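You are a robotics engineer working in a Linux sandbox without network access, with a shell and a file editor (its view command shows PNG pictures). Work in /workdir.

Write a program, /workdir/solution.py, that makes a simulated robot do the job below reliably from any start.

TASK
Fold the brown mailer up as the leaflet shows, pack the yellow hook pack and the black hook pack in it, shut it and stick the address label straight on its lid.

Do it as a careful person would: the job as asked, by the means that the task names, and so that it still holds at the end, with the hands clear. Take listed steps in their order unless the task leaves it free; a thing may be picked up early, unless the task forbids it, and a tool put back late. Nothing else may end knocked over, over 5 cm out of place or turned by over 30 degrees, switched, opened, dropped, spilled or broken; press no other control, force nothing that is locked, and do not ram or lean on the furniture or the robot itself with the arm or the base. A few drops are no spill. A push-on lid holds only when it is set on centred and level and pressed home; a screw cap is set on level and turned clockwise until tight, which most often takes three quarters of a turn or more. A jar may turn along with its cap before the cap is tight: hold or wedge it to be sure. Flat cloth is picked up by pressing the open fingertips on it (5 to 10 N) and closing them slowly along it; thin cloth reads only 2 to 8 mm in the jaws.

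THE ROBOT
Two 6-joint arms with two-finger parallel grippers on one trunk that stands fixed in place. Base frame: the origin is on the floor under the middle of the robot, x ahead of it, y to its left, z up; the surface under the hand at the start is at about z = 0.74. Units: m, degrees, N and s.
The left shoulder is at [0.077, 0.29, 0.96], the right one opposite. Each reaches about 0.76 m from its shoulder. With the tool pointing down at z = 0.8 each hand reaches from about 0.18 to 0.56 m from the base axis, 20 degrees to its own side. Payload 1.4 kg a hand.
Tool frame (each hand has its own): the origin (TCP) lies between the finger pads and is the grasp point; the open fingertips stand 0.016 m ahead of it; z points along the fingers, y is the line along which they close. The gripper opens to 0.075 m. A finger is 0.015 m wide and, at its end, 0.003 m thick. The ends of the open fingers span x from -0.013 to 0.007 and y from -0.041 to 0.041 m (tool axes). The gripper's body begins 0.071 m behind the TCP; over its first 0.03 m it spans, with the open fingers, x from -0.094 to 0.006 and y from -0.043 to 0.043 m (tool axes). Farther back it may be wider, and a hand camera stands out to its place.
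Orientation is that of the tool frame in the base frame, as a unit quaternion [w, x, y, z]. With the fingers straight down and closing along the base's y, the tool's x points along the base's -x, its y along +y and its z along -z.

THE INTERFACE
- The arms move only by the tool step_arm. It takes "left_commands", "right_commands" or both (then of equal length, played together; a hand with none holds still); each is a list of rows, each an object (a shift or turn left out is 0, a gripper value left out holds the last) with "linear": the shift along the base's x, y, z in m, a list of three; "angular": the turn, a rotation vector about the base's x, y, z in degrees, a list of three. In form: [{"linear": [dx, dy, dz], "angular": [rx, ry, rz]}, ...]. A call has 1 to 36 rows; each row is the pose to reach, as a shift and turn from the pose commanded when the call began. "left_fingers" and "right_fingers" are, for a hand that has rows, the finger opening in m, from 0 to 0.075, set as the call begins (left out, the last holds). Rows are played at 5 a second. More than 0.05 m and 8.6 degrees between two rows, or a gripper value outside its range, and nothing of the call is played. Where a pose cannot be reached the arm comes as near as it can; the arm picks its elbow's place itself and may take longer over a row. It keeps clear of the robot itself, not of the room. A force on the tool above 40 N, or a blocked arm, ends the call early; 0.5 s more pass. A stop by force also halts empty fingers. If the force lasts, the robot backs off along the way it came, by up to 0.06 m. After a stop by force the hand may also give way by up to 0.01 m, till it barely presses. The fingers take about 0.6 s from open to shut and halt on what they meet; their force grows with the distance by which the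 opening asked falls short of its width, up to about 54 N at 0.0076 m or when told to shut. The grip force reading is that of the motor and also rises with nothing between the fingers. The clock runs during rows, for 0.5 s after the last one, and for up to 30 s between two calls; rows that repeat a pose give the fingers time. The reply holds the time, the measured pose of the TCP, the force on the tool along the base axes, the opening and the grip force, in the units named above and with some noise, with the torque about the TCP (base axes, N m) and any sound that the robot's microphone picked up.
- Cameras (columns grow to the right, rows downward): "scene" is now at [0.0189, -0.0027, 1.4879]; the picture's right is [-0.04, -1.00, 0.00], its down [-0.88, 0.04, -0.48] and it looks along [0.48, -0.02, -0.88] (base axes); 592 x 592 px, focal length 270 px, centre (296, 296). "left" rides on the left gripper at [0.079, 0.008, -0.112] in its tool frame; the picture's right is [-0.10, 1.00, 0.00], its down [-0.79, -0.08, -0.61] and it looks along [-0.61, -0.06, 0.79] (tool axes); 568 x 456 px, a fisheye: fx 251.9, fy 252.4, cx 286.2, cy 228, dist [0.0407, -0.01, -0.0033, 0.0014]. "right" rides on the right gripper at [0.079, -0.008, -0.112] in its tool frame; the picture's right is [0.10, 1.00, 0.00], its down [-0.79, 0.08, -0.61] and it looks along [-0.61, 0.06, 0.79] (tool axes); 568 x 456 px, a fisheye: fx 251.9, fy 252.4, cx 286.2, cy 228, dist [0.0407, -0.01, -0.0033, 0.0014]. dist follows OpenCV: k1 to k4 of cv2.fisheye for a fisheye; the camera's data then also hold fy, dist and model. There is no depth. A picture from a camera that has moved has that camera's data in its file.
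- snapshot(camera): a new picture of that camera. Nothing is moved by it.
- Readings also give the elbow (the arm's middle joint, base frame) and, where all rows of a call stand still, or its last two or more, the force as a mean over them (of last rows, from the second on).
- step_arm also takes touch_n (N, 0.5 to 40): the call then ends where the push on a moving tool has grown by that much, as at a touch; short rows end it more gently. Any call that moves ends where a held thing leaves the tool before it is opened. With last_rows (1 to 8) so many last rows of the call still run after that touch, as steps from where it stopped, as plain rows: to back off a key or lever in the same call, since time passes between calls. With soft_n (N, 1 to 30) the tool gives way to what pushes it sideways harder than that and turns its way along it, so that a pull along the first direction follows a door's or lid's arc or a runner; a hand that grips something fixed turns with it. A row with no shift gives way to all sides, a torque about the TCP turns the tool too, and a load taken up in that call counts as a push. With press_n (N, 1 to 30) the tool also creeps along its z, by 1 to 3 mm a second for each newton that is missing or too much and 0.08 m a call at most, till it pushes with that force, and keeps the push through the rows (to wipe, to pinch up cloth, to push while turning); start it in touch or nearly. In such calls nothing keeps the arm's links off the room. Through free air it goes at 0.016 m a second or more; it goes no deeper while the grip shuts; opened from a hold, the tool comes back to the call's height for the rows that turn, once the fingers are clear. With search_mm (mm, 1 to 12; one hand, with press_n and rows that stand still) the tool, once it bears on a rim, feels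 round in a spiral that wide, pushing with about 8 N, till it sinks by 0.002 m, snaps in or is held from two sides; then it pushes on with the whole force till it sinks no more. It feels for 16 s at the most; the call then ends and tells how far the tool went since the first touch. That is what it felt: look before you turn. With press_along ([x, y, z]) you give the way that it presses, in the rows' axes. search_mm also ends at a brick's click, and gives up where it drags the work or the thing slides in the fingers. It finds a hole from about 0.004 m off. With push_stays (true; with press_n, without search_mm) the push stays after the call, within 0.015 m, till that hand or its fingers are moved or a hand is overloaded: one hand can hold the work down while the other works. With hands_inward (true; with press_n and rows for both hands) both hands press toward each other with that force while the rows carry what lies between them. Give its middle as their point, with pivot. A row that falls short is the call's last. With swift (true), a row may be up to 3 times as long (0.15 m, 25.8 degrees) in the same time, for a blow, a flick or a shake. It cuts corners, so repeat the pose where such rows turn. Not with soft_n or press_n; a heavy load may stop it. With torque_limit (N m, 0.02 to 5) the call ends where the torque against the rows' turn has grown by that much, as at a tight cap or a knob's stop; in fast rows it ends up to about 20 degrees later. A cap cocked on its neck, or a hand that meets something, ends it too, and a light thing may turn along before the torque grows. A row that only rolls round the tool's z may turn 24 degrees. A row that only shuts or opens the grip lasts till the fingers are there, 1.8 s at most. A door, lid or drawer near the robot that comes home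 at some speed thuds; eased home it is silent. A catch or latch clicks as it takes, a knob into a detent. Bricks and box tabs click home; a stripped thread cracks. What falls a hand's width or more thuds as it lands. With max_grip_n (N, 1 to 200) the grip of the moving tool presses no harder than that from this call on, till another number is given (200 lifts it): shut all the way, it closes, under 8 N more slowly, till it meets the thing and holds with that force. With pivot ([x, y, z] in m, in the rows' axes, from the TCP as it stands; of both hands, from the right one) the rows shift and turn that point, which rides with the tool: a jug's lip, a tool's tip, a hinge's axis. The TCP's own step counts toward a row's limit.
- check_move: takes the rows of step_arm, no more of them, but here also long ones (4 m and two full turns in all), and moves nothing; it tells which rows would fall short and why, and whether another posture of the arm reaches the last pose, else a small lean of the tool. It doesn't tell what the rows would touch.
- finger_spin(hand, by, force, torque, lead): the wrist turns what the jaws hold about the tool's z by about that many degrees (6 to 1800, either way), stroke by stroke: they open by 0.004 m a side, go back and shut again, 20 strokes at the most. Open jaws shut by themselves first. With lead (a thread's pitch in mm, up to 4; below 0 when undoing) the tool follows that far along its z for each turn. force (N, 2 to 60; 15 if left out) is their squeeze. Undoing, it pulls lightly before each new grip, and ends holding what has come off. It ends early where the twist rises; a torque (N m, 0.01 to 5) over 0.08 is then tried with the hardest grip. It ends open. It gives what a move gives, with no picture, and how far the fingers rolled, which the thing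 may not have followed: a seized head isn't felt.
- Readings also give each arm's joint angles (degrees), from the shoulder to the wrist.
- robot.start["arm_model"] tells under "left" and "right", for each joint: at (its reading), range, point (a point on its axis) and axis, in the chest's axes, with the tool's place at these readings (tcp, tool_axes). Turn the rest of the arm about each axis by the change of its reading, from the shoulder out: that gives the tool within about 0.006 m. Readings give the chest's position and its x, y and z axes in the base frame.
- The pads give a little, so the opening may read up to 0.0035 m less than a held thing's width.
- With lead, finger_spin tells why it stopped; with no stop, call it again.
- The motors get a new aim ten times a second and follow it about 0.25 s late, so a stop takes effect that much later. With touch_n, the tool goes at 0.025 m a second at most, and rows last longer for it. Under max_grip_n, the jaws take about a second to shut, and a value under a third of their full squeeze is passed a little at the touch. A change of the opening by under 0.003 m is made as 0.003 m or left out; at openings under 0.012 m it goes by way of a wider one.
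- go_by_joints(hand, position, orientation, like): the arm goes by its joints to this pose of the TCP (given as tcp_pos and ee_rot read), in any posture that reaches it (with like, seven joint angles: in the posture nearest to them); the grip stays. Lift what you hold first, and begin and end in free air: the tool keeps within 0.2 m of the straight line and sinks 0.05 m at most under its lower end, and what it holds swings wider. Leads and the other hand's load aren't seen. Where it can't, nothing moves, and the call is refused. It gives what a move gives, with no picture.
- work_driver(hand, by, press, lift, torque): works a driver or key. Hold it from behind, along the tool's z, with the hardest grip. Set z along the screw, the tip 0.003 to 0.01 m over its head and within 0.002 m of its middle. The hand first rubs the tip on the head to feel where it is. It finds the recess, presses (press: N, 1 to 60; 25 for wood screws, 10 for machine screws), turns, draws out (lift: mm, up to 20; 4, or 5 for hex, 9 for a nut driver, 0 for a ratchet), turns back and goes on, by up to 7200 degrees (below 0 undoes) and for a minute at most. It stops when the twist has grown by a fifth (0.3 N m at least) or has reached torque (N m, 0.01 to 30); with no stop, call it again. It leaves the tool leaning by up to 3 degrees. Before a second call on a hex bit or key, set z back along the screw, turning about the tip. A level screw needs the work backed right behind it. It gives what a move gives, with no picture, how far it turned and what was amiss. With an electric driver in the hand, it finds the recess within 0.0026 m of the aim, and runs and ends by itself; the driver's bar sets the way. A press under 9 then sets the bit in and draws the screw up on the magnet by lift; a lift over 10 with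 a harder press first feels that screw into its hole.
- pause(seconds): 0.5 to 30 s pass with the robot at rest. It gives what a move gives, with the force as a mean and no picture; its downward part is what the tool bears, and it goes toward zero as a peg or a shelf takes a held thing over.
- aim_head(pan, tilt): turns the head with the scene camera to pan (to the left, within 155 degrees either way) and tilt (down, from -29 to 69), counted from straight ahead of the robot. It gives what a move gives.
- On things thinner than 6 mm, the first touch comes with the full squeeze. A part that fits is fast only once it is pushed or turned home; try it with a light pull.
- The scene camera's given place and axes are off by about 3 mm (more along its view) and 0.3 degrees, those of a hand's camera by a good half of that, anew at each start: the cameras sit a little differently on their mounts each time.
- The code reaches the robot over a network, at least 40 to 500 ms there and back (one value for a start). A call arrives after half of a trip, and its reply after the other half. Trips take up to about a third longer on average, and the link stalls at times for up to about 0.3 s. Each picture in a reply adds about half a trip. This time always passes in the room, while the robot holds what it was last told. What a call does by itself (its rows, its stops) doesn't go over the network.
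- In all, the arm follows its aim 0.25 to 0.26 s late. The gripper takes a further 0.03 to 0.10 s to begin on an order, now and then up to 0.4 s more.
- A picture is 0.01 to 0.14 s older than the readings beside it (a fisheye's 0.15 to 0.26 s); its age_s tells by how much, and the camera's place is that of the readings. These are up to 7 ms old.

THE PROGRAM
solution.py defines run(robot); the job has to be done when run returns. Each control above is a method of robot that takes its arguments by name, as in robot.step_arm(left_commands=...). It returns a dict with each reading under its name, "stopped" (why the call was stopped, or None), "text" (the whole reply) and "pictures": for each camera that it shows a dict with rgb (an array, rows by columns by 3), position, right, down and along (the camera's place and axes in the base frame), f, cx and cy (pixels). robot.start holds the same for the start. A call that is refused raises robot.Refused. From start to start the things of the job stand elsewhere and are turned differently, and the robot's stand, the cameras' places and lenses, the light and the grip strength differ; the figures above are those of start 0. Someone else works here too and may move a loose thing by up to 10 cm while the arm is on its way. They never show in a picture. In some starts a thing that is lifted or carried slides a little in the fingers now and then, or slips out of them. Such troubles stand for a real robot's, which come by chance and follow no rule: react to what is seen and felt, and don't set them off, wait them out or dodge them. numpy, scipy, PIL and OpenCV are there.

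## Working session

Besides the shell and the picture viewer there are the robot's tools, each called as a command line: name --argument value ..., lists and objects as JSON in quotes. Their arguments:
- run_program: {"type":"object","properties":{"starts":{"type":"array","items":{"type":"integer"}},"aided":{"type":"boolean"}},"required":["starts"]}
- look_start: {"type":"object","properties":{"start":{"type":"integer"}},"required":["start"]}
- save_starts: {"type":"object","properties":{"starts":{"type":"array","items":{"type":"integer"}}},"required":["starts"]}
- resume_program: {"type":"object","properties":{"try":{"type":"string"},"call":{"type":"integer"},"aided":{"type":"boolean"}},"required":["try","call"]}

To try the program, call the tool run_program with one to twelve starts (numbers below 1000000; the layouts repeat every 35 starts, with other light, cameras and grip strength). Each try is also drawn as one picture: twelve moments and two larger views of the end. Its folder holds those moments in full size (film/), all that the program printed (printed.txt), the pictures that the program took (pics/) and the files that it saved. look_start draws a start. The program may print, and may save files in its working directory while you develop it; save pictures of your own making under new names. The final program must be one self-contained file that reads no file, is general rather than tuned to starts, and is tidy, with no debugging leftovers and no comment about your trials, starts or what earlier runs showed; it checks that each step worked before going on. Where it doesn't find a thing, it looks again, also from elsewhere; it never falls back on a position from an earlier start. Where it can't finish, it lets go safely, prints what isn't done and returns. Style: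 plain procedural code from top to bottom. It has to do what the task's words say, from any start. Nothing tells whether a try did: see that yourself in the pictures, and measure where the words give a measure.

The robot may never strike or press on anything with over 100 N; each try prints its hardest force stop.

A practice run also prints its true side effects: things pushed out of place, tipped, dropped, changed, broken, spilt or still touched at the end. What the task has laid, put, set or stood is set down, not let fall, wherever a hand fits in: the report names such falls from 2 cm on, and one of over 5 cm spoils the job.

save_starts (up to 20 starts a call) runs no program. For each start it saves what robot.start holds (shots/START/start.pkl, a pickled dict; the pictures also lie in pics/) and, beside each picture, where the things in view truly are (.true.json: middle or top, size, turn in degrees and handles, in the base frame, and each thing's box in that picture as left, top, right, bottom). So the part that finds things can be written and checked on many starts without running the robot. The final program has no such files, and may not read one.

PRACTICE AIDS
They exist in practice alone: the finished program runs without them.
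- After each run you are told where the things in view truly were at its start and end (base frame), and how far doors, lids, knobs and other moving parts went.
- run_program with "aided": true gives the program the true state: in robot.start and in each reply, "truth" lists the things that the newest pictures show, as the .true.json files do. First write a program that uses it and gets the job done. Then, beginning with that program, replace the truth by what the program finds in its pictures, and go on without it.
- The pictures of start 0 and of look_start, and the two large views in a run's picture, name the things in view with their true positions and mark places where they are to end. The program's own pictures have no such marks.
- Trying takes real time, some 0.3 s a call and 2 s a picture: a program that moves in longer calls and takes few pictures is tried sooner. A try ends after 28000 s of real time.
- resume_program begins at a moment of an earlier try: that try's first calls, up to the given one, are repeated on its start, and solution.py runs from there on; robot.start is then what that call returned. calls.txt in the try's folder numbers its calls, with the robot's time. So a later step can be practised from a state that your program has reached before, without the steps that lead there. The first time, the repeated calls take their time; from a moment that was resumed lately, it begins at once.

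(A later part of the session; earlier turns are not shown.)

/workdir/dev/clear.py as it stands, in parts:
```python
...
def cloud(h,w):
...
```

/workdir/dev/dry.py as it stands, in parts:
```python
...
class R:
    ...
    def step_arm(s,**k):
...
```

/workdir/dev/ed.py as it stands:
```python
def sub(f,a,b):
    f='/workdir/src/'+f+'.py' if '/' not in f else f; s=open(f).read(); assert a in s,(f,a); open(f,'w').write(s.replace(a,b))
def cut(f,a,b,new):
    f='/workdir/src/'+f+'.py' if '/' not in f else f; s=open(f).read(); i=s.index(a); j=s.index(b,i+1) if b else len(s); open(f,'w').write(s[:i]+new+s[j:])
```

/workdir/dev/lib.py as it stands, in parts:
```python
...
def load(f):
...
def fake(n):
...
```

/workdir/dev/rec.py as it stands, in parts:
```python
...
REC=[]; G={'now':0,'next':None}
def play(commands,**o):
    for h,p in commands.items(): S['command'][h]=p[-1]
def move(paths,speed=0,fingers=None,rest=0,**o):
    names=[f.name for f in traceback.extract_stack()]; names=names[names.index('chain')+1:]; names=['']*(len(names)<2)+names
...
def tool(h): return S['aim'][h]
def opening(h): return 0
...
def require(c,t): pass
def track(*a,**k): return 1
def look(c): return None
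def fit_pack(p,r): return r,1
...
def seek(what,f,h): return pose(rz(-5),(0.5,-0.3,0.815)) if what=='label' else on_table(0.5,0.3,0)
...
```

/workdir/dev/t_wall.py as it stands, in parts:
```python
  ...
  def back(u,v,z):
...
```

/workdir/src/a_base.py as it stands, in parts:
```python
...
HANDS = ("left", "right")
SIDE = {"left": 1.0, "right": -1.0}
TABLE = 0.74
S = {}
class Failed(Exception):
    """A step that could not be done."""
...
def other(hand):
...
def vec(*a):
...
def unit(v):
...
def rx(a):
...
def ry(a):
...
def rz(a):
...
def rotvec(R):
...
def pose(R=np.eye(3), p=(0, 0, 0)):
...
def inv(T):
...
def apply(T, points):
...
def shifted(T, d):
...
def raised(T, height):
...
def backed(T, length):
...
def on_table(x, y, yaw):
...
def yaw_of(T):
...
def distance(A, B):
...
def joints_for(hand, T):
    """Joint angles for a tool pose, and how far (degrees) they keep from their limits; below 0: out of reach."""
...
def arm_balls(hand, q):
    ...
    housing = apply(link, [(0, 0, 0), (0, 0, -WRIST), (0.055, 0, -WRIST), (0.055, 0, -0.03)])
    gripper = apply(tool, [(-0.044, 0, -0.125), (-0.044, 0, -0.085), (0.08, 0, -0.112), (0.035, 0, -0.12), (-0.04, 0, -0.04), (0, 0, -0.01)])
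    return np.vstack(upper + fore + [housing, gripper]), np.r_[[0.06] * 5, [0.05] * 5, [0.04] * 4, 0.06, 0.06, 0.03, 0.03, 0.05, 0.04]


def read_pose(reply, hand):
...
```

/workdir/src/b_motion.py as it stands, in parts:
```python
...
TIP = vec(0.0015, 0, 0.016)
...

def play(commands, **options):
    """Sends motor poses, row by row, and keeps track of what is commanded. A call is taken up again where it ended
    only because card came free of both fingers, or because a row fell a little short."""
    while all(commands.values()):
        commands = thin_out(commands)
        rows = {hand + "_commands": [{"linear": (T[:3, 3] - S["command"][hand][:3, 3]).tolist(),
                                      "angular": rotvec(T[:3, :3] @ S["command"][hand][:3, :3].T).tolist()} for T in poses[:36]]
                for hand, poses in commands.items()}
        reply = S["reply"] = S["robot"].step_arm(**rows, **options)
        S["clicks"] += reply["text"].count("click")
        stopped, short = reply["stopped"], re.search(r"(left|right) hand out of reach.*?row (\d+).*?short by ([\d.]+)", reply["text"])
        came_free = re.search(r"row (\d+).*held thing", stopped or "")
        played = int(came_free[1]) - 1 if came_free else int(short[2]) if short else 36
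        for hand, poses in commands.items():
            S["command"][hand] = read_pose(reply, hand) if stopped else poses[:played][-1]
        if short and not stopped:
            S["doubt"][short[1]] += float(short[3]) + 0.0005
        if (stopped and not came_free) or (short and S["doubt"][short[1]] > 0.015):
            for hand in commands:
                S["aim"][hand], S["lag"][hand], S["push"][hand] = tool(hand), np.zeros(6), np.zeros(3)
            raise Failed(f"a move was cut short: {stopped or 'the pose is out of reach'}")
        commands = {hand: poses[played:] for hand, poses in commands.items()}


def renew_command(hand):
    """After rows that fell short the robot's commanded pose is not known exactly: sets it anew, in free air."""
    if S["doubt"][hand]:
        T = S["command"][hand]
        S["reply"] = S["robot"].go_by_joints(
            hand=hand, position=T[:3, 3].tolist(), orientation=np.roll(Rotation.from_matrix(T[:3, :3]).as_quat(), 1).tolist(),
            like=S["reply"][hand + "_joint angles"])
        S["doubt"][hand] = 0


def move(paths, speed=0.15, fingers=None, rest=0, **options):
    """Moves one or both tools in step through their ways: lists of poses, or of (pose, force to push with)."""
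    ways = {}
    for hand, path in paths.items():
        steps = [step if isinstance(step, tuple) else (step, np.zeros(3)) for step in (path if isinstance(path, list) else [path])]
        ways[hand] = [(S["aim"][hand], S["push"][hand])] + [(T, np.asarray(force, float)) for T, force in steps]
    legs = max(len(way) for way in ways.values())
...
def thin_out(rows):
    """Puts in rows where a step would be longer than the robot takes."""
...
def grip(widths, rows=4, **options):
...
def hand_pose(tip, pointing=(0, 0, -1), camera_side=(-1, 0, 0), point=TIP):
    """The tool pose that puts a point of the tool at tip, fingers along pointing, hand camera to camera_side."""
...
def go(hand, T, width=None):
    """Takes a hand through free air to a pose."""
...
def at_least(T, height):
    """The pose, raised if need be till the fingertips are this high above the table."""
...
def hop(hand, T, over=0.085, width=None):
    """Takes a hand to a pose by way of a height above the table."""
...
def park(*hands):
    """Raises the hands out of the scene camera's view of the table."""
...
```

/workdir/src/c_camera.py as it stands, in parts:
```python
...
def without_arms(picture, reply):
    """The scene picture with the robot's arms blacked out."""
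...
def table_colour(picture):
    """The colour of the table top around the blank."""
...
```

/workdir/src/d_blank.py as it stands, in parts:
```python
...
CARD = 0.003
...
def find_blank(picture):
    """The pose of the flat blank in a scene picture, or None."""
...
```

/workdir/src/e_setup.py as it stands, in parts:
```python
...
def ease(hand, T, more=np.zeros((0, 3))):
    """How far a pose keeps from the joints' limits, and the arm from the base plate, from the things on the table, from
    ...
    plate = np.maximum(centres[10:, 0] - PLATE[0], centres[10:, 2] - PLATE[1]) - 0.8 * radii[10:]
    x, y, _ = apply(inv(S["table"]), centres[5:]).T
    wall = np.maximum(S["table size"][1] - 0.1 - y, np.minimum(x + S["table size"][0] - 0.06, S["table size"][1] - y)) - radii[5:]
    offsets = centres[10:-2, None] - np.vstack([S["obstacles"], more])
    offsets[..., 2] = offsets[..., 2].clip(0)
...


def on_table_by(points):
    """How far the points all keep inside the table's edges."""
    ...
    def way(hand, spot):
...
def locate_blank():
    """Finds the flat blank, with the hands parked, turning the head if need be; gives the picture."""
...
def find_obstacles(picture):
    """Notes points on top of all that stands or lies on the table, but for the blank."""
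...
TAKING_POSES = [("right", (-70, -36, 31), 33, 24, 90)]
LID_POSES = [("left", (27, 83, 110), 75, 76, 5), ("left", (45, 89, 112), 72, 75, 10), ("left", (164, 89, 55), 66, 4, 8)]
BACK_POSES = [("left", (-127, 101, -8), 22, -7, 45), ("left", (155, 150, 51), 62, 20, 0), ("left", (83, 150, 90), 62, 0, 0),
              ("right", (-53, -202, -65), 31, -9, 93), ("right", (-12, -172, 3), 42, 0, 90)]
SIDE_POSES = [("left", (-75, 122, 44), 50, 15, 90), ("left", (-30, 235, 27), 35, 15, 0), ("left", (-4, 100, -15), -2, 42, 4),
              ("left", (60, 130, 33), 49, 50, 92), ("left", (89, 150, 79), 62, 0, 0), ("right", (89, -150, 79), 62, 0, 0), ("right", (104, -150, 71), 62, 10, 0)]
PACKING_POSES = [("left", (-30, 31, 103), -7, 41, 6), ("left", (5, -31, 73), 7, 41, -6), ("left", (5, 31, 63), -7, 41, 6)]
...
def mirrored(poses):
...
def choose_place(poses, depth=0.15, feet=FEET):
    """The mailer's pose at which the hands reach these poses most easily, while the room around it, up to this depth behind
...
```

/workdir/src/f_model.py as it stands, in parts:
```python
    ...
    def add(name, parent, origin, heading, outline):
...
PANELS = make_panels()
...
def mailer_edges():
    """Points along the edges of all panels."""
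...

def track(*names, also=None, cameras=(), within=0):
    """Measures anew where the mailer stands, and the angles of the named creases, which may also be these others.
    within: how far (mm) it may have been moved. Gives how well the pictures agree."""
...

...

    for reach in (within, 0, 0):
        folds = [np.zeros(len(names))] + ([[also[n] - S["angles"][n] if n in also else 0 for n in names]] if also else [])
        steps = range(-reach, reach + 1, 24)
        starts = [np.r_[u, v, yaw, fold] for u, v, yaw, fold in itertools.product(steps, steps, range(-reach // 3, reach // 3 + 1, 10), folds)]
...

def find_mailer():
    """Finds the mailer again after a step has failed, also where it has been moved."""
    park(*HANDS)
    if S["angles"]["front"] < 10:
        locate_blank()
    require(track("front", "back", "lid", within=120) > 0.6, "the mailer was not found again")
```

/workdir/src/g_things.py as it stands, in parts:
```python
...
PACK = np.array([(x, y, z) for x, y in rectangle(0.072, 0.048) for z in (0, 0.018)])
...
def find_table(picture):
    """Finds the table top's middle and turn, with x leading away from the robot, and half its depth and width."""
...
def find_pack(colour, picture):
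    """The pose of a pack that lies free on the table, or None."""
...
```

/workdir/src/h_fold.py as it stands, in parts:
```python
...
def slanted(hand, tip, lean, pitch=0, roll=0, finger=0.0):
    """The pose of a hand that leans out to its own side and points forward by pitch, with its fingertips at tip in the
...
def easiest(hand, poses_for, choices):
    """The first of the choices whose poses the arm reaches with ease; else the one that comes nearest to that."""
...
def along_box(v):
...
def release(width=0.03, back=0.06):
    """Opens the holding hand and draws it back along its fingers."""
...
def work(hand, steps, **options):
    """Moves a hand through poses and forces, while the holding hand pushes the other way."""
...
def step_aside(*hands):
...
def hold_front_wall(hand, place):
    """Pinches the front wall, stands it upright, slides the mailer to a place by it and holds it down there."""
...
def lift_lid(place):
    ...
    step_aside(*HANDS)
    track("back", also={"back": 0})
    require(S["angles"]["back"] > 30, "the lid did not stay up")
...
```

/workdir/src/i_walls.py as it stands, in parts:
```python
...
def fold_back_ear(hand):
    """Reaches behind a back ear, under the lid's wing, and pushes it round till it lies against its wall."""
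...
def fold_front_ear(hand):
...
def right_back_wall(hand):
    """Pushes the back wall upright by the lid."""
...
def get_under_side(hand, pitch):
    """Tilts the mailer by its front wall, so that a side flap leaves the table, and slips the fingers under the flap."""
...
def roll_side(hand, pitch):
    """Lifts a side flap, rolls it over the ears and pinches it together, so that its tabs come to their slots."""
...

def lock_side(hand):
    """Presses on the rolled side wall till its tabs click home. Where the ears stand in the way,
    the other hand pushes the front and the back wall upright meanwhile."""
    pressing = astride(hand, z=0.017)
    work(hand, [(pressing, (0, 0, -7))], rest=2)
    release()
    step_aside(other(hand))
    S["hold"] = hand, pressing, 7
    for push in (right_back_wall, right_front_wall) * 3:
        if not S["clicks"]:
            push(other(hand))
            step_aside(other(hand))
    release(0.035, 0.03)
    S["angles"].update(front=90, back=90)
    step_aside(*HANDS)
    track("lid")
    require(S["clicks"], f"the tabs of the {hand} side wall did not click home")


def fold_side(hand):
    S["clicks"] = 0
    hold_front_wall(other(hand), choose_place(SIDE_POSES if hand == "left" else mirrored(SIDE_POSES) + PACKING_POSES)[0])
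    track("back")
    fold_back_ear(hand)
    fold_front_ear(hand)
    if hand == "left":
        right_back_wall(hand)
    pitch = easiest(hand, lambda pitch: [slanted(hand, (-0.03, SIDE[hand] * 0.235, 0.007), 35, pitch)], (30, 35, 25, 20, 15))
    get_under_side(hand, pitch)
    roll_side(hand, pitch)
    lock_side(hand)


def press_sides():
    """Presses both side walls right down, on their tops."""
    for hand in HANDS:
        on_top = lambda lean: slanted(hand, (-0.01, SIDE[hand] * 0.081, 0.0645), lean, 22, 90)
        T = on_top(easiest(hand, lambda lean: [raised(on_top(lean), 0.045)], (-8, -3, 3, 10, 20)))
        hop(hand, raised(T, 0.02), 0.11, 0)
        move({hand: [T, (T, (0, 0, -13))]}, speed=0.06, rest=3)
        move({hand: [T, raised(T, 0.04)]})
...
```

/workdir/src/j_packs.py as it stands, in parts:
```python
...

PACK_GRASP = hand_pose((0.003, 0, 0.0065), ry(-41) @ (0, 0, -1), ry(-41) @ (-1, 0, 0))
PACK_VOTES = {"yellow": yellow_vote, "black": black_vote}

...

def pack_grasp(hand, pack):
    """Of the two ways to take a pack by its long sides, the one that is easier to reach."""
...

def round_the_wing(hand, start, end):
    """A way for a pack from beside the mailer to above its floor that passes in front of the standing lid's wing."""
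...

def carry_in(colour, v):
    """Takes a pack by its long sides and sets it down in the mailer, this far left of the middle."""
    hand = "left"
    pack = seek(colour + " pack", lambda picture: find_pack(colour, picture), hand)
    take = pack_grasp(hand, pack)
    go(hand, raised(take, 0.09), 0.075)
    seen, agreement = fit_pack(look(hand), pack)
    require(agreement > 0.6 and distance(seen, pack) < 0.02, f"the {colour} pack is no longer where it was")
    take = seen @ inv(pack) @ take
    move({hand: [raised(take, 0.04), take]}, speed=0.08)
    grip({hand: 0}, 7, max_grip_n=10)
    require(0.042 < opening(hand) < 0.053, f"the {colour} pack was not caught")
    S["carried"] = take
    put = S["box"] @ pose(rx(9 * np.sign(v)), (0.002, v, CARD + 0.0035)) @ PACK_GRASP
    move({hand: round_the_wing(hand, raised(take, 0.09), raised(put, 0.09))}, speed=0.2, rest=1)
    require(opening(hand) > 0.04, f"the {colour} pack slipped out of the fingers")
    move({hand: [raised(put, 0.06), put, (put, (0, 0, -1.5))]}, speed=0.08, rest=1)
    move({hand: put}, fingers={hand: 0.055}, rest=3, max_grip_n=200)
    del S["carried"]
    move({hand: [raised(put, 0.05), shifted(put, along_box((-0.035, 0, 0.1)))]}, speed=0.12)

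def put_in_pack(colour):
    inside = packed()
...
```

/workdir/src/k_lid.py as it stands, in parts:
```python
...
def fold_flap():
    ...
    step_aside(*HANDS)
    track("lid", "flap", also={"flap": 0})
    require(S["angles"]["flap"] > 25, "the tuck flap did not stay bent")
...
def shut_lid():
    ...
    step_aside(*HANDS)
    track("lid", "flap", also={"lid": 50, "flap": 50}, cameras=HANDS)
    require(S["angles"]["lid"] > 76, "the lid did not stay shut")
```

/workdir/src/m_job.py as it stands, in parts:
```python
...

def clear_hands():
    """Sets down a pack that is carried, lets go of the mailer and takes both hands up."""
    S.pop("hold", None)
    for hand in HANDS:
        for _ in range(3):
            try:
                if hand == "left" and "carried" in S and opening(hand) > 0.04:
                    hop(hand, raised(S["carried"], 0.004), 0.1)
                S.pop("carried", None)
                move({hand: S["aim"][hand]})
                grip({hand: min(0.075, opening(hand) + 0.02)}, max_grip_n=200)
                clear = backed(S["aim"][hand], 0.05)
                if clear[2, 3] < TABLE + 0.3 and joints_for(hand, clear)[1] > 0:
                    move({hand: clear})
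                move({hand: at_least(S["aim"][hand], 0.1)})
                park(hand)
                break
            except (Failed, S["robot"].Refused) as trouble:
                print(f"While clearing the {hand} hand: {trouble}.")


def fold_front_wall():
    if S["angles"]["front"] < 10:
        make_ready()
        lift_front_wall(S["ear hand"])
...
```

```bash
cd /workdir; cat dev/t_plan2.py | head -30; python3 - <<'E'
exec(open('dev/ed.py').read())
cut('b_motion','def play(','def move(','''def play(commands, **options):
    """Sends motor poses, row by row, and keeps track of what is commanded. A call is taken up again where it ended only
    because card came free of both fingers, a row fell a little short, or a push that was meant was taken for a block."""
    blocks = 0
    while all(commands.values()):
        commands = thin_out(commands)
        rows = {hand + "_commands": [{"linear": (T[:3, 3] - S["command"][hand][:3, 3]).tolist(),
                                      "angular": rotvec(T[:3, :3] @ S["command"][hand][:3, :3].T).tolist()} for T in poses[:36]]
                for hand, poses in commands.items()}
        reply = S["reply"] = S["robot"].step_arm(**rows, **options)
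        S["clicks"] += reply["text"].count("click")
        stopped, short = reply["stopped"], re.search(r"(left|right) hand out of reach.*?row (\\d+).*?short by ([\\d.]+)", reply["text"])
        stop = re.search(r"row (\\d+) \\((left|right) hand.*(held thing|blocked;)", stopped or "")
        pushing = stop and np.any(S["push"][stop[2]]) and "leant" not in reply["text"] and blocks < 2
        harmless = stop and (stop[3] == "held thing" or pushing)
        played = int(stop[1]) - 1 if stop else int(short[2]) if short else 36
        if stopped:
            blocks += "blocked" in stopped
            S["command"] = {hand: read_pose(reply, hand) for hand in HANDS}
        else:
            S["command"].update({hand: poses[:played][-1] for hand, poses in commands.items()})
        if short and not stopped:
            S["doubt"][short[1]] += float(short[3]) + 0.0005
        if (stopped and not harmless) or (short and S["doubt"][short[1]] > 0.015):
            for hand in HANDS if stopped else commands:
                S["lag"][hand], S["push"][hand] = np.zeros(6), np.zeros(3)
                S["aim"][hand] = tool(hand)
            raise Failed(f"a move was cut short: {stopped or 'the pose is out of reach'}")
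        commands = {hand: poses[played:] for hand, poses in commands.items()}


def renew_command(hand):
    """After rows that fell short the robot's commanded pose is not known exactly: sets it anew, in free air."""
    T = S["command"][hand]
    if S["doubt"][hand] or distance(T, read_pose(S["reply"], hand)) > 0.02:
        S["reply"] = S["robot"].go_by_joints(
            hand=hand, position=T[:3, 3].tolist(), orientation=np.roll(Rotation.from_matrix(T[:3, :3]).as_quat(), 1).tolist(),
            like=S["reply"][hand + "_joint angles"])
        S["doubt"][hand] = 0


''')
sub('e_setup','''    x, y, _ = apply(inv(S["table"]), centres[5:]).T
    wall = np.maximum(S["table size"][1] - 0.1 - y, np.minimum(x + S["table size"][0] - 0.06, S["table size"][1] - y)) - radii[5:]
''','''    x, y, _ = (apply(inv(S["table"]), centres[4:]) + np.r_[S["table size"] * (1, -1), 0]).T
    wall = np.minimum(-y, np.hypot((x - 0.04).clip(0), (-0.09 - y).clip(0))) - np.r_[0.09, radii[5:] + 0.01]
''')
sub('a_base','''(0.035, 0, -0.12), (-0.04, 0, -0.04), (0, 0, -0.01)])''','''(0.035, 0, -0.12), (0.045, 0, -0.065),
                           (-0.04, 0, -0.04), (0, 0, -0.01)])''')
sub('a_base','0.06, 0.06, 0.03, 0.03, 0.05, 0.04]','0.06, 0.06, 0.03, 0.03, 0.005, 0.05, 0.04]')
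cut('i_walls','def lock_side(','def press_sides(','''def lock_side(hand):
    """Presses on the rolled side wall with the jaws loose, and squeezes it, till its tabs click home. Where the ears stand
    in the way, the other hand pushes the back and the front wall upright meanwhile."""
    pressing = astride(hand, z=0.017)
    for force in (11, 12, 13):
        if not S["clicks"]:
            work(hand, [(pressing, (0, 0, -force))], fingers={hand: 0.014}, rest=4)
            grip({hand: 0}, 5)
    work(hand, [(pressing, (0, 0, -9))])
    release()
    step_aside(other(hand))
    S["hold"] = hand, pressing, 9
    for push in (right_back_wall, right_front_wall) * 2:
        if not S["clicks"]:
            grip({hand: 0.014})
            push(other(hand))
            step_aside(other(hand))
            grip({hand: 0}, 5)
    release(0.035, 0.03)
    S["angles"].update(front=90, back=90)
    step_aside(*HANDS)
    track("lid")
    require(S["clicks"], f"the tabs of the {hand} side wall did not click home")


def fold_side(hand):
    """Folds a side's ears in, rolls its flap over them and locks it."""
    if S.get("side") != hand:
        S.update(side=hand, clicks=0)
    if not S["clicks"]:
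        hold_front_wall(other(hand), choose_place(SIDE_POSES if hand == "left" else mirrored(SIDE_POSES) + PACKING_POSES)[0])
        track("back")
        pitch = easiest(hand, lambda pitch: [slanted(hand, (-0.03, SIDE[hand] * 0.235, 0.007), 35, pitch)], (30, 35, 25, 20, 15))
        if S["angles"][hand + " outer"] < 25:
            fold_back_ear(hand)
            fold_front_ear(hand)
            if hand == "left":
                right_back_wall(hand)
            get_under_side(hand, pitch)
        else:
            hop(hand, slanted(hand, (-0.03, SIDE[hand] * 0.18, 0.03), 42, pitch), 0.1, 0)
        roll_side(hand, pitch)
        lock_side(hand)


''')
sub('f_model','''def track(*names, also=None, cameras=(), within=0):
    """Measures anew where the mailer stands, and the angles of the named creases, which may also be these others.''','''def track(*names, also=(), cameras=(), within=0):
    """Measures anew where the mailer stands, and the angles of the named creases; also: other angles that they may have.''')
sub('f_model','''        folds = [np.zeros(len(names))] + ([[also[n] - S["angles"][n] if n in also else 0 for n in names]] if also else [])
''','''        folds = [[angles.get(n, S["angles"][n]) - S["angles"][n] for n in names] for angles in ({}, *also)]
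''')
sub('h_fold','also={"back": 0}','also=[{"back": 0}]')
sub('k_lid','also={"flap": 0}','also=[{"flap": 0}]')
sub('k_lid','also={"lid": 50, "flap": 50}','also=[{"lid": 50, "flap": 50}]')
cut('f_model','def find_mailer',None,'''def find_mailer():
    """Finds the mailer again after a step has failed, also where it has been moved or a side wall has sprung back."""
    park(*HANDS)
    if S["angles"]["front"] < 10:
        locate_blank()
    loose = [f"{S['side']} {part}" for part in ("outer", "top", "inner")] if "side" in S and not S["clicks"] else []
    sprung = [dict(zip(loose, angles)) for angles in ((0, 0, 0), (48, 40, 60), (90, 80, 100)) if loose]
    require(track("front", "back", "lid", *loose, also=sprung, within=120) > 0.55, "the mailer was not found again")
''')
cut('m_job','def clear_hands','def fold_front_wall','''def clear_hands():
    """Sets down a pack that is carried, lets go of the mailer and takes both hands up. An arm that meets something
    on the way swings inward first."""
    S.pop("hold", None)
    for hand in HANDS:
        shoulder = pose(p=(0.06, SIDE[hand] * 0.3, 0))
        for inward in (0, 5, 10):
            try:
                if hand == "left" and "carried" in S and opening(hand) > 0.04:
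                    hop(hand, raised(S["carried"], 0.004), 0.1)
                S.pop("carried", None)
                move({hand: S["aim"][hand]})
                grip({hand: min(0.075, opening(hand) + 0.02)}, max_grip_n=200)
                clear = backed(S["aim"][hand], 0.05)
                if not inward and clear[2, 3] < TABLE + 0.3 and ease(hand, clear) > min(0, ease(hand, S["aim"][hand])) - 3:
                    move({hand: clear})
                move({hand: shoulder @ pose(rz(-SIDE[hand] * inward)) @ inv(shoulder) @ at_least(S["aim"][hand], 0.1)})
                park(hand)
                break
            except (Failed, S["robot"].Refused) as trouble:
                print(f"While clearing the {hand} hand: {trouble}.")


''')
sub('j_packs','''PACK_GRASP = hand_pose((0.003, 0, 0.0065), ry(-41) @ (0, 0, -1), ry(-41) @ (-1, 0, 0))
''','''PACKING_PITCH = 41
''')
cut('j_packs','def pack_grasp','def round_the_wing','''def on_pack(pitch, yaw=0):
    """The pose, in a pack's frame, of jaws that hold it by its long sides."""
    return pose(rz(yaw)) @ hand_pose((0.003, 0, 0.0065), ry(-pitch) @ (0, 0, -1), ry(-pitch) @ (-1, 0, 0))


def room_to_take(hand, T, mailer):
    return min(8, *(ease(hand, U, mailer) for U in (T, raised(T, 0.09))))


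def pack_grasp(hand, pack, pitches):
    """Of the ways to take a pack at these pitches, the one with most room, in the pack's frame; and that room."""
    mailer, grasps = mailer_edges(), [on_pack(pitch, yaw) for pitch in pitches for yaw in (0, 180)]
    return max(((grasp, room_to_take(hand, pack @ grasp, mailer)) for grasp in grasps), key=lambda way: way[1])


def take_pack(hand, colour, pack, grasp):
    """Looks at a pack from close by and grips it."""
    go(hand, raised(pack @ grasp, 0.09), 0.075)
    seen, agreement = fit_pack(look(hand), pack)
    require(agreement > 0.6 and distance(seen, pack) < 0.02, f"the {colour} pack is no longer where it was")
    move({hand: [raised(seen @ grasp, 0.04), seen @ grasp]}, speed=0.08)
    grip({hand: 0}, 7, max_grip_n=10)
    require(0.042 < opening(hand) < 0.053, f"the {colour} pack was not caught")
    S["carried"] = seen @ grasp


def put_down(hand, T, width):
    move({hand: [raised(T, 0.06), T, (T, (0, 0, -1.5))]}, speed=0.08, rest=1)
    move({hand: T}, fingers={hand: width}, rest=3, max_grip_n=200)
    del S["carried"]


def lay_ready(hand, colour, pack):
    """Takes a pack from above and sets it down so that the hand can take it at the pitch needed for packing."""
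    grasp, room = pack_grasp(hand, pack, (0, 15, 30, -15, PACKING_PITCH))
    require(room > -8, f"the {colour} pack is out of reach")
    park(*HANDS)
    picture, mailer = without_arms(look("scene"), S["reply"]), mailer_edges()
    others = [T for T in (find_pack(c, picture) for c in PACK_VOTES if c != colour) if T is not None]

    def merit(place):
        free = min([on_table_by(place[:3, 3]) - 0.06, np.linalg.norm((mailer - place[:3, 3])[:, :2], axis=1).min() - 0.06]
                   + [distance(place, T) - 0.1 for T in others])
        room = min(500 * free, room_to_take(hand, place @ grasp, mailer)) if free > 0 else 500 * free - 20
        return min(room, pack_grasp(hand, place, [PACKING_PITCH])[1]) - 10 * distance(place, pack) if room > 0 else room - 20

    place = max((shifted(pack, (dx, dy, 0)) @ pose(rz(yaw)) for dx in (0, -0.07, 0.07, -0.14) for dy in (0, 0.07, -0.07)
                 for yaw in range(0, 360, 30)), key=merit)
    take_pack(hand, colour, pack, grasp)
    hop(hand, raised(place @ grasp, 0.06), 0.125)
    put_down(hand, raised(place @ grasp, 0.002), 0.075)
    move({hand: raised(place @ grasp, 0.12)})


''')
cut('j_packs','def carry_in','def put_in_pack','''def carry_in(colour, v):
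    """Takes a pack by its long sides and sets it down in the mailer, this far left of the middle."""
    hand = "left"
    for turns_left in (2, 1, 0):
        pack = seek(colour + " pack", lambda picture: find_pack(colour, picture), hand)
        grasp, room = pack_grasp(hand, pack, [PACKING_PITCH])
        if room > 0:
            break
        require(turns_left, f"the {colour} pack could not be laid ready")
        lay_ready(hand, colour, pack)
    take_pack(hand, colour, pack, grasp)
    put = S["box"] @ pose(rx(9 * np.sign(v)), (0.002, v, CARD + 0.0035)) @ on_pack(PACKING_PITCH)
    move({hand: round_the_wing(hand, raised(S["carried"], 0.09), raised(put, 0.09))}, speed=0.2, rest=1)
    require(opening(hand) > 0.04, f"the {colour} pack slipped out of the fingers")
    put_down(hand, put, 0.055)
    move({hand: [raised(put, 0.05), shifted(put, along_box((-0.035, 0, 0.1)))]}, speed=0.12)


''')
E
grep -n "PACK_GRASP" src/* dev/rec.py
```

```text
exec(open('/workdir/dev/rec.py').read())
def params(h,T):
    s=SIDE[h]; a=Rotation.from_matrix(T[:3,:3]@facing((0,0,-1),(-1,0,0)).T).as_euler('YXZ',degrees=True)
    return (h,tuple(int(round(v)) for v in apply(T,TIP)*1000),*[int(round(v)) for v in(-s*a[1],-a[0],-s*a[2])])
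S['obstacles']=np.zeros((0,3))
for x,y,a in ((.34,0,0),(.37,.02,3),(.42,0,0),(.47,0,0),(.40,.08,5),(.40,-.07,-3),(.39,.05,14),(.39,0,-9)):
    B=on_table(x,y,a); R=chain(B,on_table(0.55,0.1,0)); S['box']=B
    for g,P in ((2,RAISING_POSES),(5,CLOSING_POSES)):
        e=min((round(ease(r[1],r[4]),1),params(r[1],r[2]),r[0].replace('>move','').replace('>work','')[-22:]) for r in R if r[3]==g)
        print(x,y,a,g,'key %.1f'%min(ease(h,slanted(h,vec(*t)/1000,*sl)) for h,t,*sl in P),'true',*e)
```

```bash
cd /workdir; cat > dev/t_all.py <<'E'
exec(open('/workdir/dev/lib.py').read())
from multiprocessing import Pool
def one(s):
    r=fake(s); pic=without_arms(look('scene'),r.start)
    t=json.load(open(glob.glob(f'/workdir/shots/{s}/pics/*scene*.true.json')[0])); t=t if isinstance(t,list) else t.get('things',t)
    b=[x for x in t if x['name']=='brown mailer']
    S['box']=find_blank(pic)
    if S['box'] is None: return f'{s} no blank'
    S['table colour']=table_colour(pic); find_table(pic); find_obstacles(pic)
    out=f"{s:2d} T({S['table'][0,3]-S['table size'][0]:.2f},{S['table'][1,3]+S['table size'][1]:.2f},{yaw_of(S['table']):.0f},{S['table size'][1]:.2f})"
    for name,P,d in (('lid',LID_POSES+TAKING_POSES,.28),('bk',BACK_POSES+TAKING_POSES,.23),('L',SIDE_POSES,.15),('R',mirrored(SIDE_POSES)+PACKING_POSES,.15)):
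        B,bad=choose_place(P,d); S['box']=B
        e=min(ease(h,slanted(h,vec(*tp)/1000,*sl)) for h,tp,*sl in P)
        out+=f" {name}({B[0,3]*100:.0f},{B[1,3]*100:.0f},{yaw_of(B):.0f})e{e:.0f}"
    S['angles'].update({n:90 for n in PANELS if n not in('floor','lid','flap') and 'wing' not in n})
    for x in t:
        if x['name']=='hook pack':
            p=on_table(*x['centre'][:2],x['yaw']); 
            if x['size'][0]<x['size'][1]: p=p@pose(rz(90))
            u,v=(inv(B)@p)[:2,3]*1000
            out+=f" | ({u:.0f},{v:.0f}) {pack_grasp('left',p,[41])[1]:.0f}/{pack_grasp('left',p,(0,15,30,-15,41))[1]:.0f}"
    return out
with Pool(8) as P: print('\n'.join(P.map(one,range(35))))
E
nproc; time python3 dev/t_all.py
```

```text
2
 0 T(0.22,0.54,-1,0.49) lid(45,-8,8)e10 bk(42,-3,-2)e26 L(42,0,2)e12 R(43,2,1)e21 | (-108,245) 8/8 | (40,314) 3/3
 1 T(0.34,0.51,-0,0.53) lid(39,4,1)e11 bk(41,-4,-3)e25 L(41,-7,-5)e21 R(42,-5,-3)e24 | (180,236) 7/8 | (121,404) -6/3
 2 T(0.24,0.53,-0,0.46) lid(39,6,3)e12 bk(41,1,-1)e25 L(42,-4,-2)e26 R(42,-3,-2)e26 | (166,366) 8/8 | (47,373) 8/8
 3 T(0.29,0.63,-0,0.54) lid(39,6,3)e12 bk(41,3,2)e25 L(42,3,1)e25 R(42,3,2)e26 | (261,321) -73/-73 | (154,417) 8/8
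 4 T(0.43,0.71,79,0.43) lid(38,27,19)e-51 bk(43,26,19)e-49 L(47,25,-2)e-119 R(48,24,20)e-163 | (-144,345) -96/-96 | (-28,361) -48/-48
 5 T(0.23,0.63,-0,0.48) lid(39,5,1)e12 bk(41,1,-2)e23 L(41,1,-1)e26 R(42,1,1)e26 | (182,304) 8/8 | (176,449) 2/2
 6 T(0.24,0.63,-0,0.54) lid(39,7,3)e12 bk(41,3,1)e25 L(42,1,-0)e26 R(43,1,1)e26 | (39,392) 8/8 | (148,463) 1/1
 7 T(0.24,0.53,0,0.53) lid(38,4,-0)e12 bk(41,2,-0)e25 L(42,-3,-2)e26 R(42,-2,-1)e26 | (-68,351) 8/8 | (108,276) 8/8
 8 T(0.28,0.58,0,0.54) lid(39,7,3)e12 bk(40,2,-1)e25 L(42,10,6)e7 R(40,12,7)e11 | (268,188) -30/-30 | (74,273) 8/8
 9 T(0.33,0.53,-0,0.50) lid(39,6,2)e12 bk(40,1,-3)e24 L(42,2,4)e12 R(40,4,-2)e12 | (20,343) -18/6 | (246,231) -29/-29
10 no blank
11 T(0.28,0.51,-0,0.45) lid(37,2,-3)e12 bk(41,-6,-4)e23 L(41,-6,-4)e22 R(42,-6,-3)e23 | (190,488) -3/-3 | (162,379) -11/-9
12 T(0.24,0.58,-0,0.52) lid(32,5,-3)e2 bk(36,7,-3)e10 L(42,6,3)e16 R(37,6,-3)e8 | (30,421) -16/8 | (243,236) -59/-52
13 T(0.29,0.58,0,0.55) lid(39,7,4)e12 bk(38,4,-2)e19 L(40,9,9)e7 R(38,13,6)e13 | (68,250) 8/8 | (193,259) 8/8
14 T(0.23,0.62,0,0.52) lid(39,6,2)e12 bk(36,6,-5)e12 L(40,12,7)e16 R(36,17,11)e7 | (140,200) 7/8 | (250,157) 8/8
15 T(0.27,0.96,67,0.60) lid(38,27,41)e-3 bk(39,30,23)e-15 L(37,32,8)e-48 R(35,32,9)e-34 | (16,241) -1/-1 | (-151,345) -24/-16
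16 T(0.08,0.69,-29,0.52) lid(35,15,19)e7 bk(36,15,1)e0 L(39,16,10)e6 R(34,15,4)e4 | (145,376) -2/8 | (97,277) 8/8
17 T(0.29,0.68,-0,0.55) lid(38,18,22)e8 bk(36,17,3)e-1 L(38,17,11)e7 R(35,16,5)e0 | (311,294) -11/-9 | (293,195) 8/8
18 T(0.24,0.54,-0,0.54) lid(40,-21,4)e14 bk(37,-5,-3)e13 L(37,-8,-2)e19 R(42,-2,-1)e26 | (-15,291) 8/8 | (65,426) -1/8
19 T(0.19,0.26,-0,0.27) lid(41,-14,-1)e-38 bk(32,-16,-19)e-29 L(40,-15,-11)e-42 R(38,-16,-13)e-16 | (11,572) -98/-95 | (133,666) -127/-127
20 T(0.09,0.50,-35,0.44) lid(43,-17,7)e13 bk(50,-3,8)e10 L(44,-3,-1)e14 R(43,-5,-2)e18 | (254,410) -16/-16 | (112,431) 8/8
21 T(-0.08,0.52,-35,0.66) lid(38,4,-0)e12 bk(37,0,2)e4 L(43,0,0)e12 R(38,4,5)e9 | (216,278) -24/-6 | (9,187) 8/8
22 T(0.24,0.63,-0,0.53) lid(41,9,8)e12 bk(36,9,-3)e8 L(40,12,7)e13 R(35,19,13)e7 | (194,226) 8/8 | (347,115) 8/8
23 T(0.08,0.67,-29,0.53) lid(36,9,2)e6 bk(49,1,20)e9 L(41,9,4)e3 R(39,10,7)e-2 | (182,276) 8/8 | (161,166) 8/8
24 no blank
25 T(0.24,0.58,-0,0.53) lid(38,6,1)e12 bk(39,4,-0)e22 L(42,7,4)e22 R(40,9,6)e21 | (116,290) 8/8 | (188,169) 8/8
26 T(0.20,0.67,-1,0.48) lid(29,14,17)e-2 bk(32,15,-5)e-4 L(38,17,11)e4 R(34,17,5)e1 | (237,233) 8/8 | (201,134) -9/8
27 T(0.45,0.74,85,0.46) lid(45,22,44)e-42 bk(45,24,20)e-42 L(46,23,-1)e-98 R(48,23,21)e-165 | (-190,326) -67/-67 | (-193,502) -99/-96
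28 T(-0.10,0.61,-41,0.72) lid(39,6,2)e12 bk(45,8,6)e7 L(43,1,1)e18 R(41,8,5)e23 | (-56,278) 4/8 | (106,166) -14/3
29 T(0.19,0.58,-0,0.47) lid(31,12,13)e2 bk(33,13,-5)e-1 L(40,14,8)e6 R(34,13,0)e1 | (214,176) -9/-2 | (175,275) 8/8
30 T(0.33,0.54,-0,0.53) lid(39,6,2)e12 bk(41,2,-0)e25 L(42,-1,-1)e26 R(42,-1,0)e26 | (123,380) -6/-6 | (148,253) -10/8
31 T(0.19,0.57,1,0.52) lid(27,6,-1)e-13 bk(32,4,-13)e-1 L(37,6,0)e16 R(38,6,1)e14 | (-24,270) 8/8 | (191,104) -19/-17
32 T(0.09,0.63,-35,0.50) lid(37,6,2)e11 bk(38,4,-3)e19 L(42,6,4)e23 R(40,12,7)e18 | (53,326) 8/8 | (194,161) 8/8
33 T(0.19,0.58,0,0.52) lid(38,6,1)e12 bk(47,9,11)e24 L(43,3,2)e20 R(40,11,7)e18 | (-29,310) -11/8 | (164,157) 6/8
34 T(0.10,0.64,-36,0.52) lid(42,10,9)e-2 bk(48,5,18)e-3 L(45,6,2)e-1 R(44,8,3)e1 | (-78,344) 8/8 | (210,200) -11/-8
real	1m0.207s
user	1m57.291s
sys	0m0.805s
```

```bash
cd /workdir; grep -n "^PACK\b\|^PACK =\|^FEEDER_TOP\|^LABEL =" src/*; python3 - <<'E'
exec(open('dev/lib.py').read())
r=fake(0); S['table']=on_table(.5,.5,0)
names=set()
for s in range(35):
    P={}
    for f in glob.glob(f'shots/{s}/pics/*.true.json'):
        t=json.load(open(f)); t=t if isinstance(t,list) else t.get('things',t)
        for x in t:
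            names.add(x['name'])
            if x['name']=='hook pack': P[tuple(x['centre'])]=x
    o=''
    for x in P.values():
        p=on_table(*x['centre'][:2],x['yaw'])
        if x['size'][0]<x['size'][1]: p=p@pose(rz(90))
        m=lambda pitches:max(min(joints_for('left',raised(p@on_pack(a,y),h))[1] for h in(0,.09)) for a in pitches for y in(0,180))
        d=p[:2,3]-(0.06,0.3); rel=(yaw_of(p)-np.degrees(np.arctan2(d[1],d[0]))+90)%180-90
        if m([41])<5: o+=' (%.2f,%.2f) r=%.2f rel=%.0f m41=%.0f any=%.0f;'%(*p[:2,3],np.linalg.norm(d),rel,m([41]),m((0,15,30,-15,41,55)))
    if o: print(s,o)
print([n for n in names if 'mailer' not in n], x['size'])
E
```

```text
src/g_things.py:11:PACK = np.array([(x, y, z) for x, y in rectangle(0.072, 0.048) for z in (0, 0.018)])
src/g_things.py:12:LABEL = np.c_[rectangle(0.085, 0.06), np.zeros(4)]
src/g_things.py:13:FEEDER_TOP = 0.075
3  (0.67,0.36) r=0.62 rel=-77 m41=-73 any=-69;
5  (0.59,0.46) r=0.55 rel=-71 m41=2 any=16;
8  (0.64,0.34) r=0.58 rel=70 m41=-30 any=-20;
9  (0.65,0.26) r=0.59 rel=-65 m41=-29 any=-13;
12  (0.63,0.28) r=0.57 rel=-89 m41=-59 any=-52;
19  (0.66,0.46) r=0.62 rel=41 m41=-5 any=36;
20  (0.70,0.34) r=0.64 rel=28 m41=-3 any=40;
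27  (0.18,0.47) r=0.21 rel=-28 m41=-0 any=36;
31  (0.57,0.17) r=0.53 rel=-85 m41=-19 any=-17;
['label feeder', 'door lever', 'hook pack', 'address label'] [0.072, 0.048, 0.018]
```

```bash
cd /workdir; python3 - <<'E'
exec(open('dev/clear.py').read())
for roll in (0,45,90,110):
  for pitch in (35,41,47,53,60):
    R=ry(-pitch)@rz(-roll)
    T=lambda r,z:hand_pose((0.06+r,0.3,TABLE+z),R@(0,0,-1),R@(-1,0,0))
    rs=[r for r in np.arange(.5,.8,.005) if min(joints_for('left',T(r,z))[1] for z in(.006,.05))>1]
    P,lab=cloud('left',0.0); Q=apply(T(0,.006),P)-(0.06,.3,TABLE); far=Q[:,0]<-0.07
    # how far behind the tips the underside reaches 18 mm
    low=Q[(Q[:,2]<0.018)&(np.abs(Q[:,1])<0.04)&~far]
    print(roll,pitch,'reach %.3f'%max(rs),'lowest rear part %.0f'%(Q[far][:,2].min()*1000),'edge at %.0f'%(low[:,0].min()*1000))
E
```

```text
0 35 reach 0.635 lowest rear part 43 edge at -15
0 41 reach 0.660 lowest rear part 28 edge at -17
0 47 reach 0.685 lowest rear part 13 edge at -21
0 53 reach 0.705 lowest rear part -3 edge at -25
0 60 reach 0.730 lowest rear part -20 edge at -31
45 35 reach 0.645 lowest rear part 55 edge at -21
45 41 reach 0.670 lowest rear part 42 edge at -25
45 47 reach 0.695 lowest rear part 28 edge at -28
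45 53 reach 0.715 lowest rear part 14 edge at -39
45 60 reach 0.730 lowest rear part -2 edge at -59
90 35 reach 0.675 lowest rear part 53 edge at -18
90 41 reach 0.695 lowest rear part 43 edge at -25
90 47 reach 0.715 lowest rear part 34 edge at -31
90 53 reach 0.730 lowest rear part 24 edge at -43
90 60 reach 0.745 lowest rear part 12 edge at -69
110 35 reach 0.690 lowest rear part 35 edge at -32
110 41 reach 0.710 lowest rear part 24 edge at -38
110 47 reach 0.725 lowest rear part 12 edge at -46
110 53 reach 0.740 lowest rear part 0 edge at -59
110 60 reach 0.750 lowest rear part -14 edge at -70
```

```bash
cd /workdir; python3 - <<'E'
exec(open('dev/ed.py').read())
sub('j_packs','PACKING_PITCH = 41\n','PACKING_PITCH, TURNING_PITCHES = 41, (0, 15, 30, 41, -15)\n')
cut('j_packs','def lay_ready','def round_the_wing','''def room_to_lay(place, others, mailer):
    """How far a pack at this place keeps from the table's edges, the mailer and the other packs, in steps of 2 mm."""
    return 500 * min(on_table_by(place[:3, 3]) - 0.06, np.linalg.norm((mailer - place[:3, 3])[:, :2], axis=1).min() - 0.06,
                     *(distance(place, T) - 0.095 for T in others))


def turn_pack(hand, colour, pack, others):
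    """Takes a pack from above and sets it down so that the hand can take it at the pitch needed for packing."""
    grasp, mailer = pack_grasp(hand, pack, TURNING_PITCHES)[0], mailer_edges()
    places = [shifted(pack, (dx, dy, 0)) @ pose(rz(yaw)) for dx in (0, -0.07, 0.07, -0.14) for dy in (0, 0.07, -0.07) for yaw in range(0, 360, 30)]
    place = max(places, key=lambda place: min(room_to_lay(place, others, mailer) + 6, room_to_take(hand, place @ grasp, mailer),
                                              pack_grasp(hand, place, [PACKING_PITCH])[1]) - 10 * distance(place, pack))
    take_pack(hand, colour, pack, grasp)
    hop(hand, raised(place @ grasp, 0.06), 0.125)
    put_down(hand, raised(place @ grasp, 0.002), 0.075)
    move({hand: raised(place @ grasp, 0.12)})


def draw_pack(hand, pack, others):
    """Hooks the shut fingertips over the far edge of a pack and draws it to where it can be taken."""
    mailer, toward = mailer_edges(), np.degrees(np.arctan2(pack[1, 3] - 0.3 * SIDE[hand], pack[0, 3] - 0.06))

    def hook(heading, roll):
        R = rz(heading) @ ry(-45) @ rz(-SIDE[hand] * roll)
        edge = 1 / np.max(np.abs(rz(heading)[:, 0] @ pack[:3, :2]) / PACK[:, :2].max(0))
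        return hand_pose(pack[:3, 3] + rz(heading) @ (edge + 0.015, 0, 0.009), R @ (0, 0, -1), R @ (-1, 0, 0))

    def merit(way):
        T, pull = way
        rooms = [room_to_take(hand, T, mailer) + 4, room_to_take(hand, shifted(T, pull), mailer),
                 pack_grasp(hand, shifted(pack, pull), TURNING_PITCHES)[1] - 3, *(room_to_lay(shifted(pack, f * pull), others, mailer) + 5 for f in (0.5, 1))]
        return np.dot(np.minimum(np.array(rooms) - 5, 0), (4, 4, 1, 0.5, 1)) - 10 * np.linalg.norm(pull)

    T, pull = max(((hook(toward + a, roll), rz(toward + a) @ (-length, 0, 0))
                   for a in range(-60, 61, 15) for roll in (90, 45, -90) for length in (0.07, 0.12, 0.17)), key=merit)
    require(room_to_take(hand, T, mailer) > -4, "a pack is out of reach")
    hop(hand, raised(T, 0.03), 0.1, 0)
    move({hand: [T, (T, (0, 0, -1.5)), (shifted(T, pull), vec(0, 0, -1.5) + unit(pull)), raised(shifted(T, 0.95 * pull), 0.09)]}, speed=0.07)


def ready_pack(hand, colour):
    """Finds a pack and, if need be, draws it closer and turns it. Gives its pose and the grasp for packing it."""
    for moves_left in range(4, -1, -1):
        pack = seek(colour + " pack", lambda picture: find_pack(colour, picture), hand)
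        grasp, room = pack_grasp(hand, pack, [PACKING_PITCH])
        if room > 0:
            return pack, grasp
        require(moves_left, f"the {colour} pack could not be laid ready")
        park(*HANDS)
        picture = without_arms(look("scene"), S["reply"])
        others = [T for T in (find_pack(c, picture) for c in PACK_VOTES if c != colour) if T is not None]
        if pack_grasp(hand, pack, TURNING_PITCHES)[1] > 0:
            turn_pack(hand, colour, pack, others)
        else:
            draw_pack(hand, pack, others)


''')
cut('j_packs','    for turns_left in','    put = S["box"]','''    take_pack(hand, colour, *ready_pack(hand, colour))
''')
E
cat > dev/t_pack3.py <<'E'
exec(open('/workdir/dev/lib.py').read())
r=fake(0); S['table']=on_table(.56,.05,0); S['table size']=vec(.325,.55); S['box']=on_table(.41,.03,2)
S['angles'].update({n:90 for n in PANELS if n not in('floor','lid','flap') and 'wing' not in n})
def hop(h,T,*a): print('  hop',apply(T,TIP)*1000,'ease %.0f'%ease(h,T,mailer_edges()))
def move(p,**k):
    T=p['left']; T=T[-1] if isinstance(T,list) else T; T=T[0] if isinstance(T,tuple) else T; print('  to',apply(T,TIP)*1000)
def take_pack(*a): S['carried']=1
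for x,y,a in ((.67,.36,-71),(.70,.34,32),(.57,.17,-99),(.536,.249,-139),(.18,.47,27)):
    p=on_table(x,y,a); t=time.time(); a,b=pack_grasp('left',p,[41])[1],pack_grasp('left',p,TURNING_PITCHES)[1]; print(x,y,'%.0f %.0f'%(a,b))
    if b>0: turn_pack('left','y',p,[on_table(.56,.45,0)])
    else: draw_pack('left',p,[on_table(.56,.45,0)])
    print('  %.1fs'%(time.time()-t))
E
python3 dev/t_pack3.py
```

```text
0.67 0.36 -69 -69
  hop [709.5 363.9 779. ] ease 32
  to [596.  352.7 839. ]
  1.6s
0.7 0.34 -13 -13
  hop [738.7 320.8 779. ] ease 14
  to [679.1 350.4 839. ]
  1.6s
0.57 0.17 -17 -15
  hop [584.8 117.4 779. ] ease 12
  to [566.8 181.4 839. ]
  1.6s
0.536 0.249 -3 5
  hop [535.4 251.9 806.5] ease 17
  to [535.4 251.9 748.5]
  to [535.4 251.9 748.5]
  to [535.4 251.9 866.5]
  0.8s
0.18 0.47 -41 -22Traceback (most recent call last):
  File "/workdir/dev/t_pack3.py", line 11, in <module>
    else: draw_pack('left',p,[on_table(.56,.45,0)])
          ~~~~~~~~~^^^^^^^^^^^^^^^^^^^^^^^^^^^^^^^^
  File "<string>", line 1568, in draw_pack
  File "<string>", line 22, in require
Failed: a pack is out of reach
```

```bash
cd /workdir; python3 dev/build.py tries=3
```

```text
(no output)
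```

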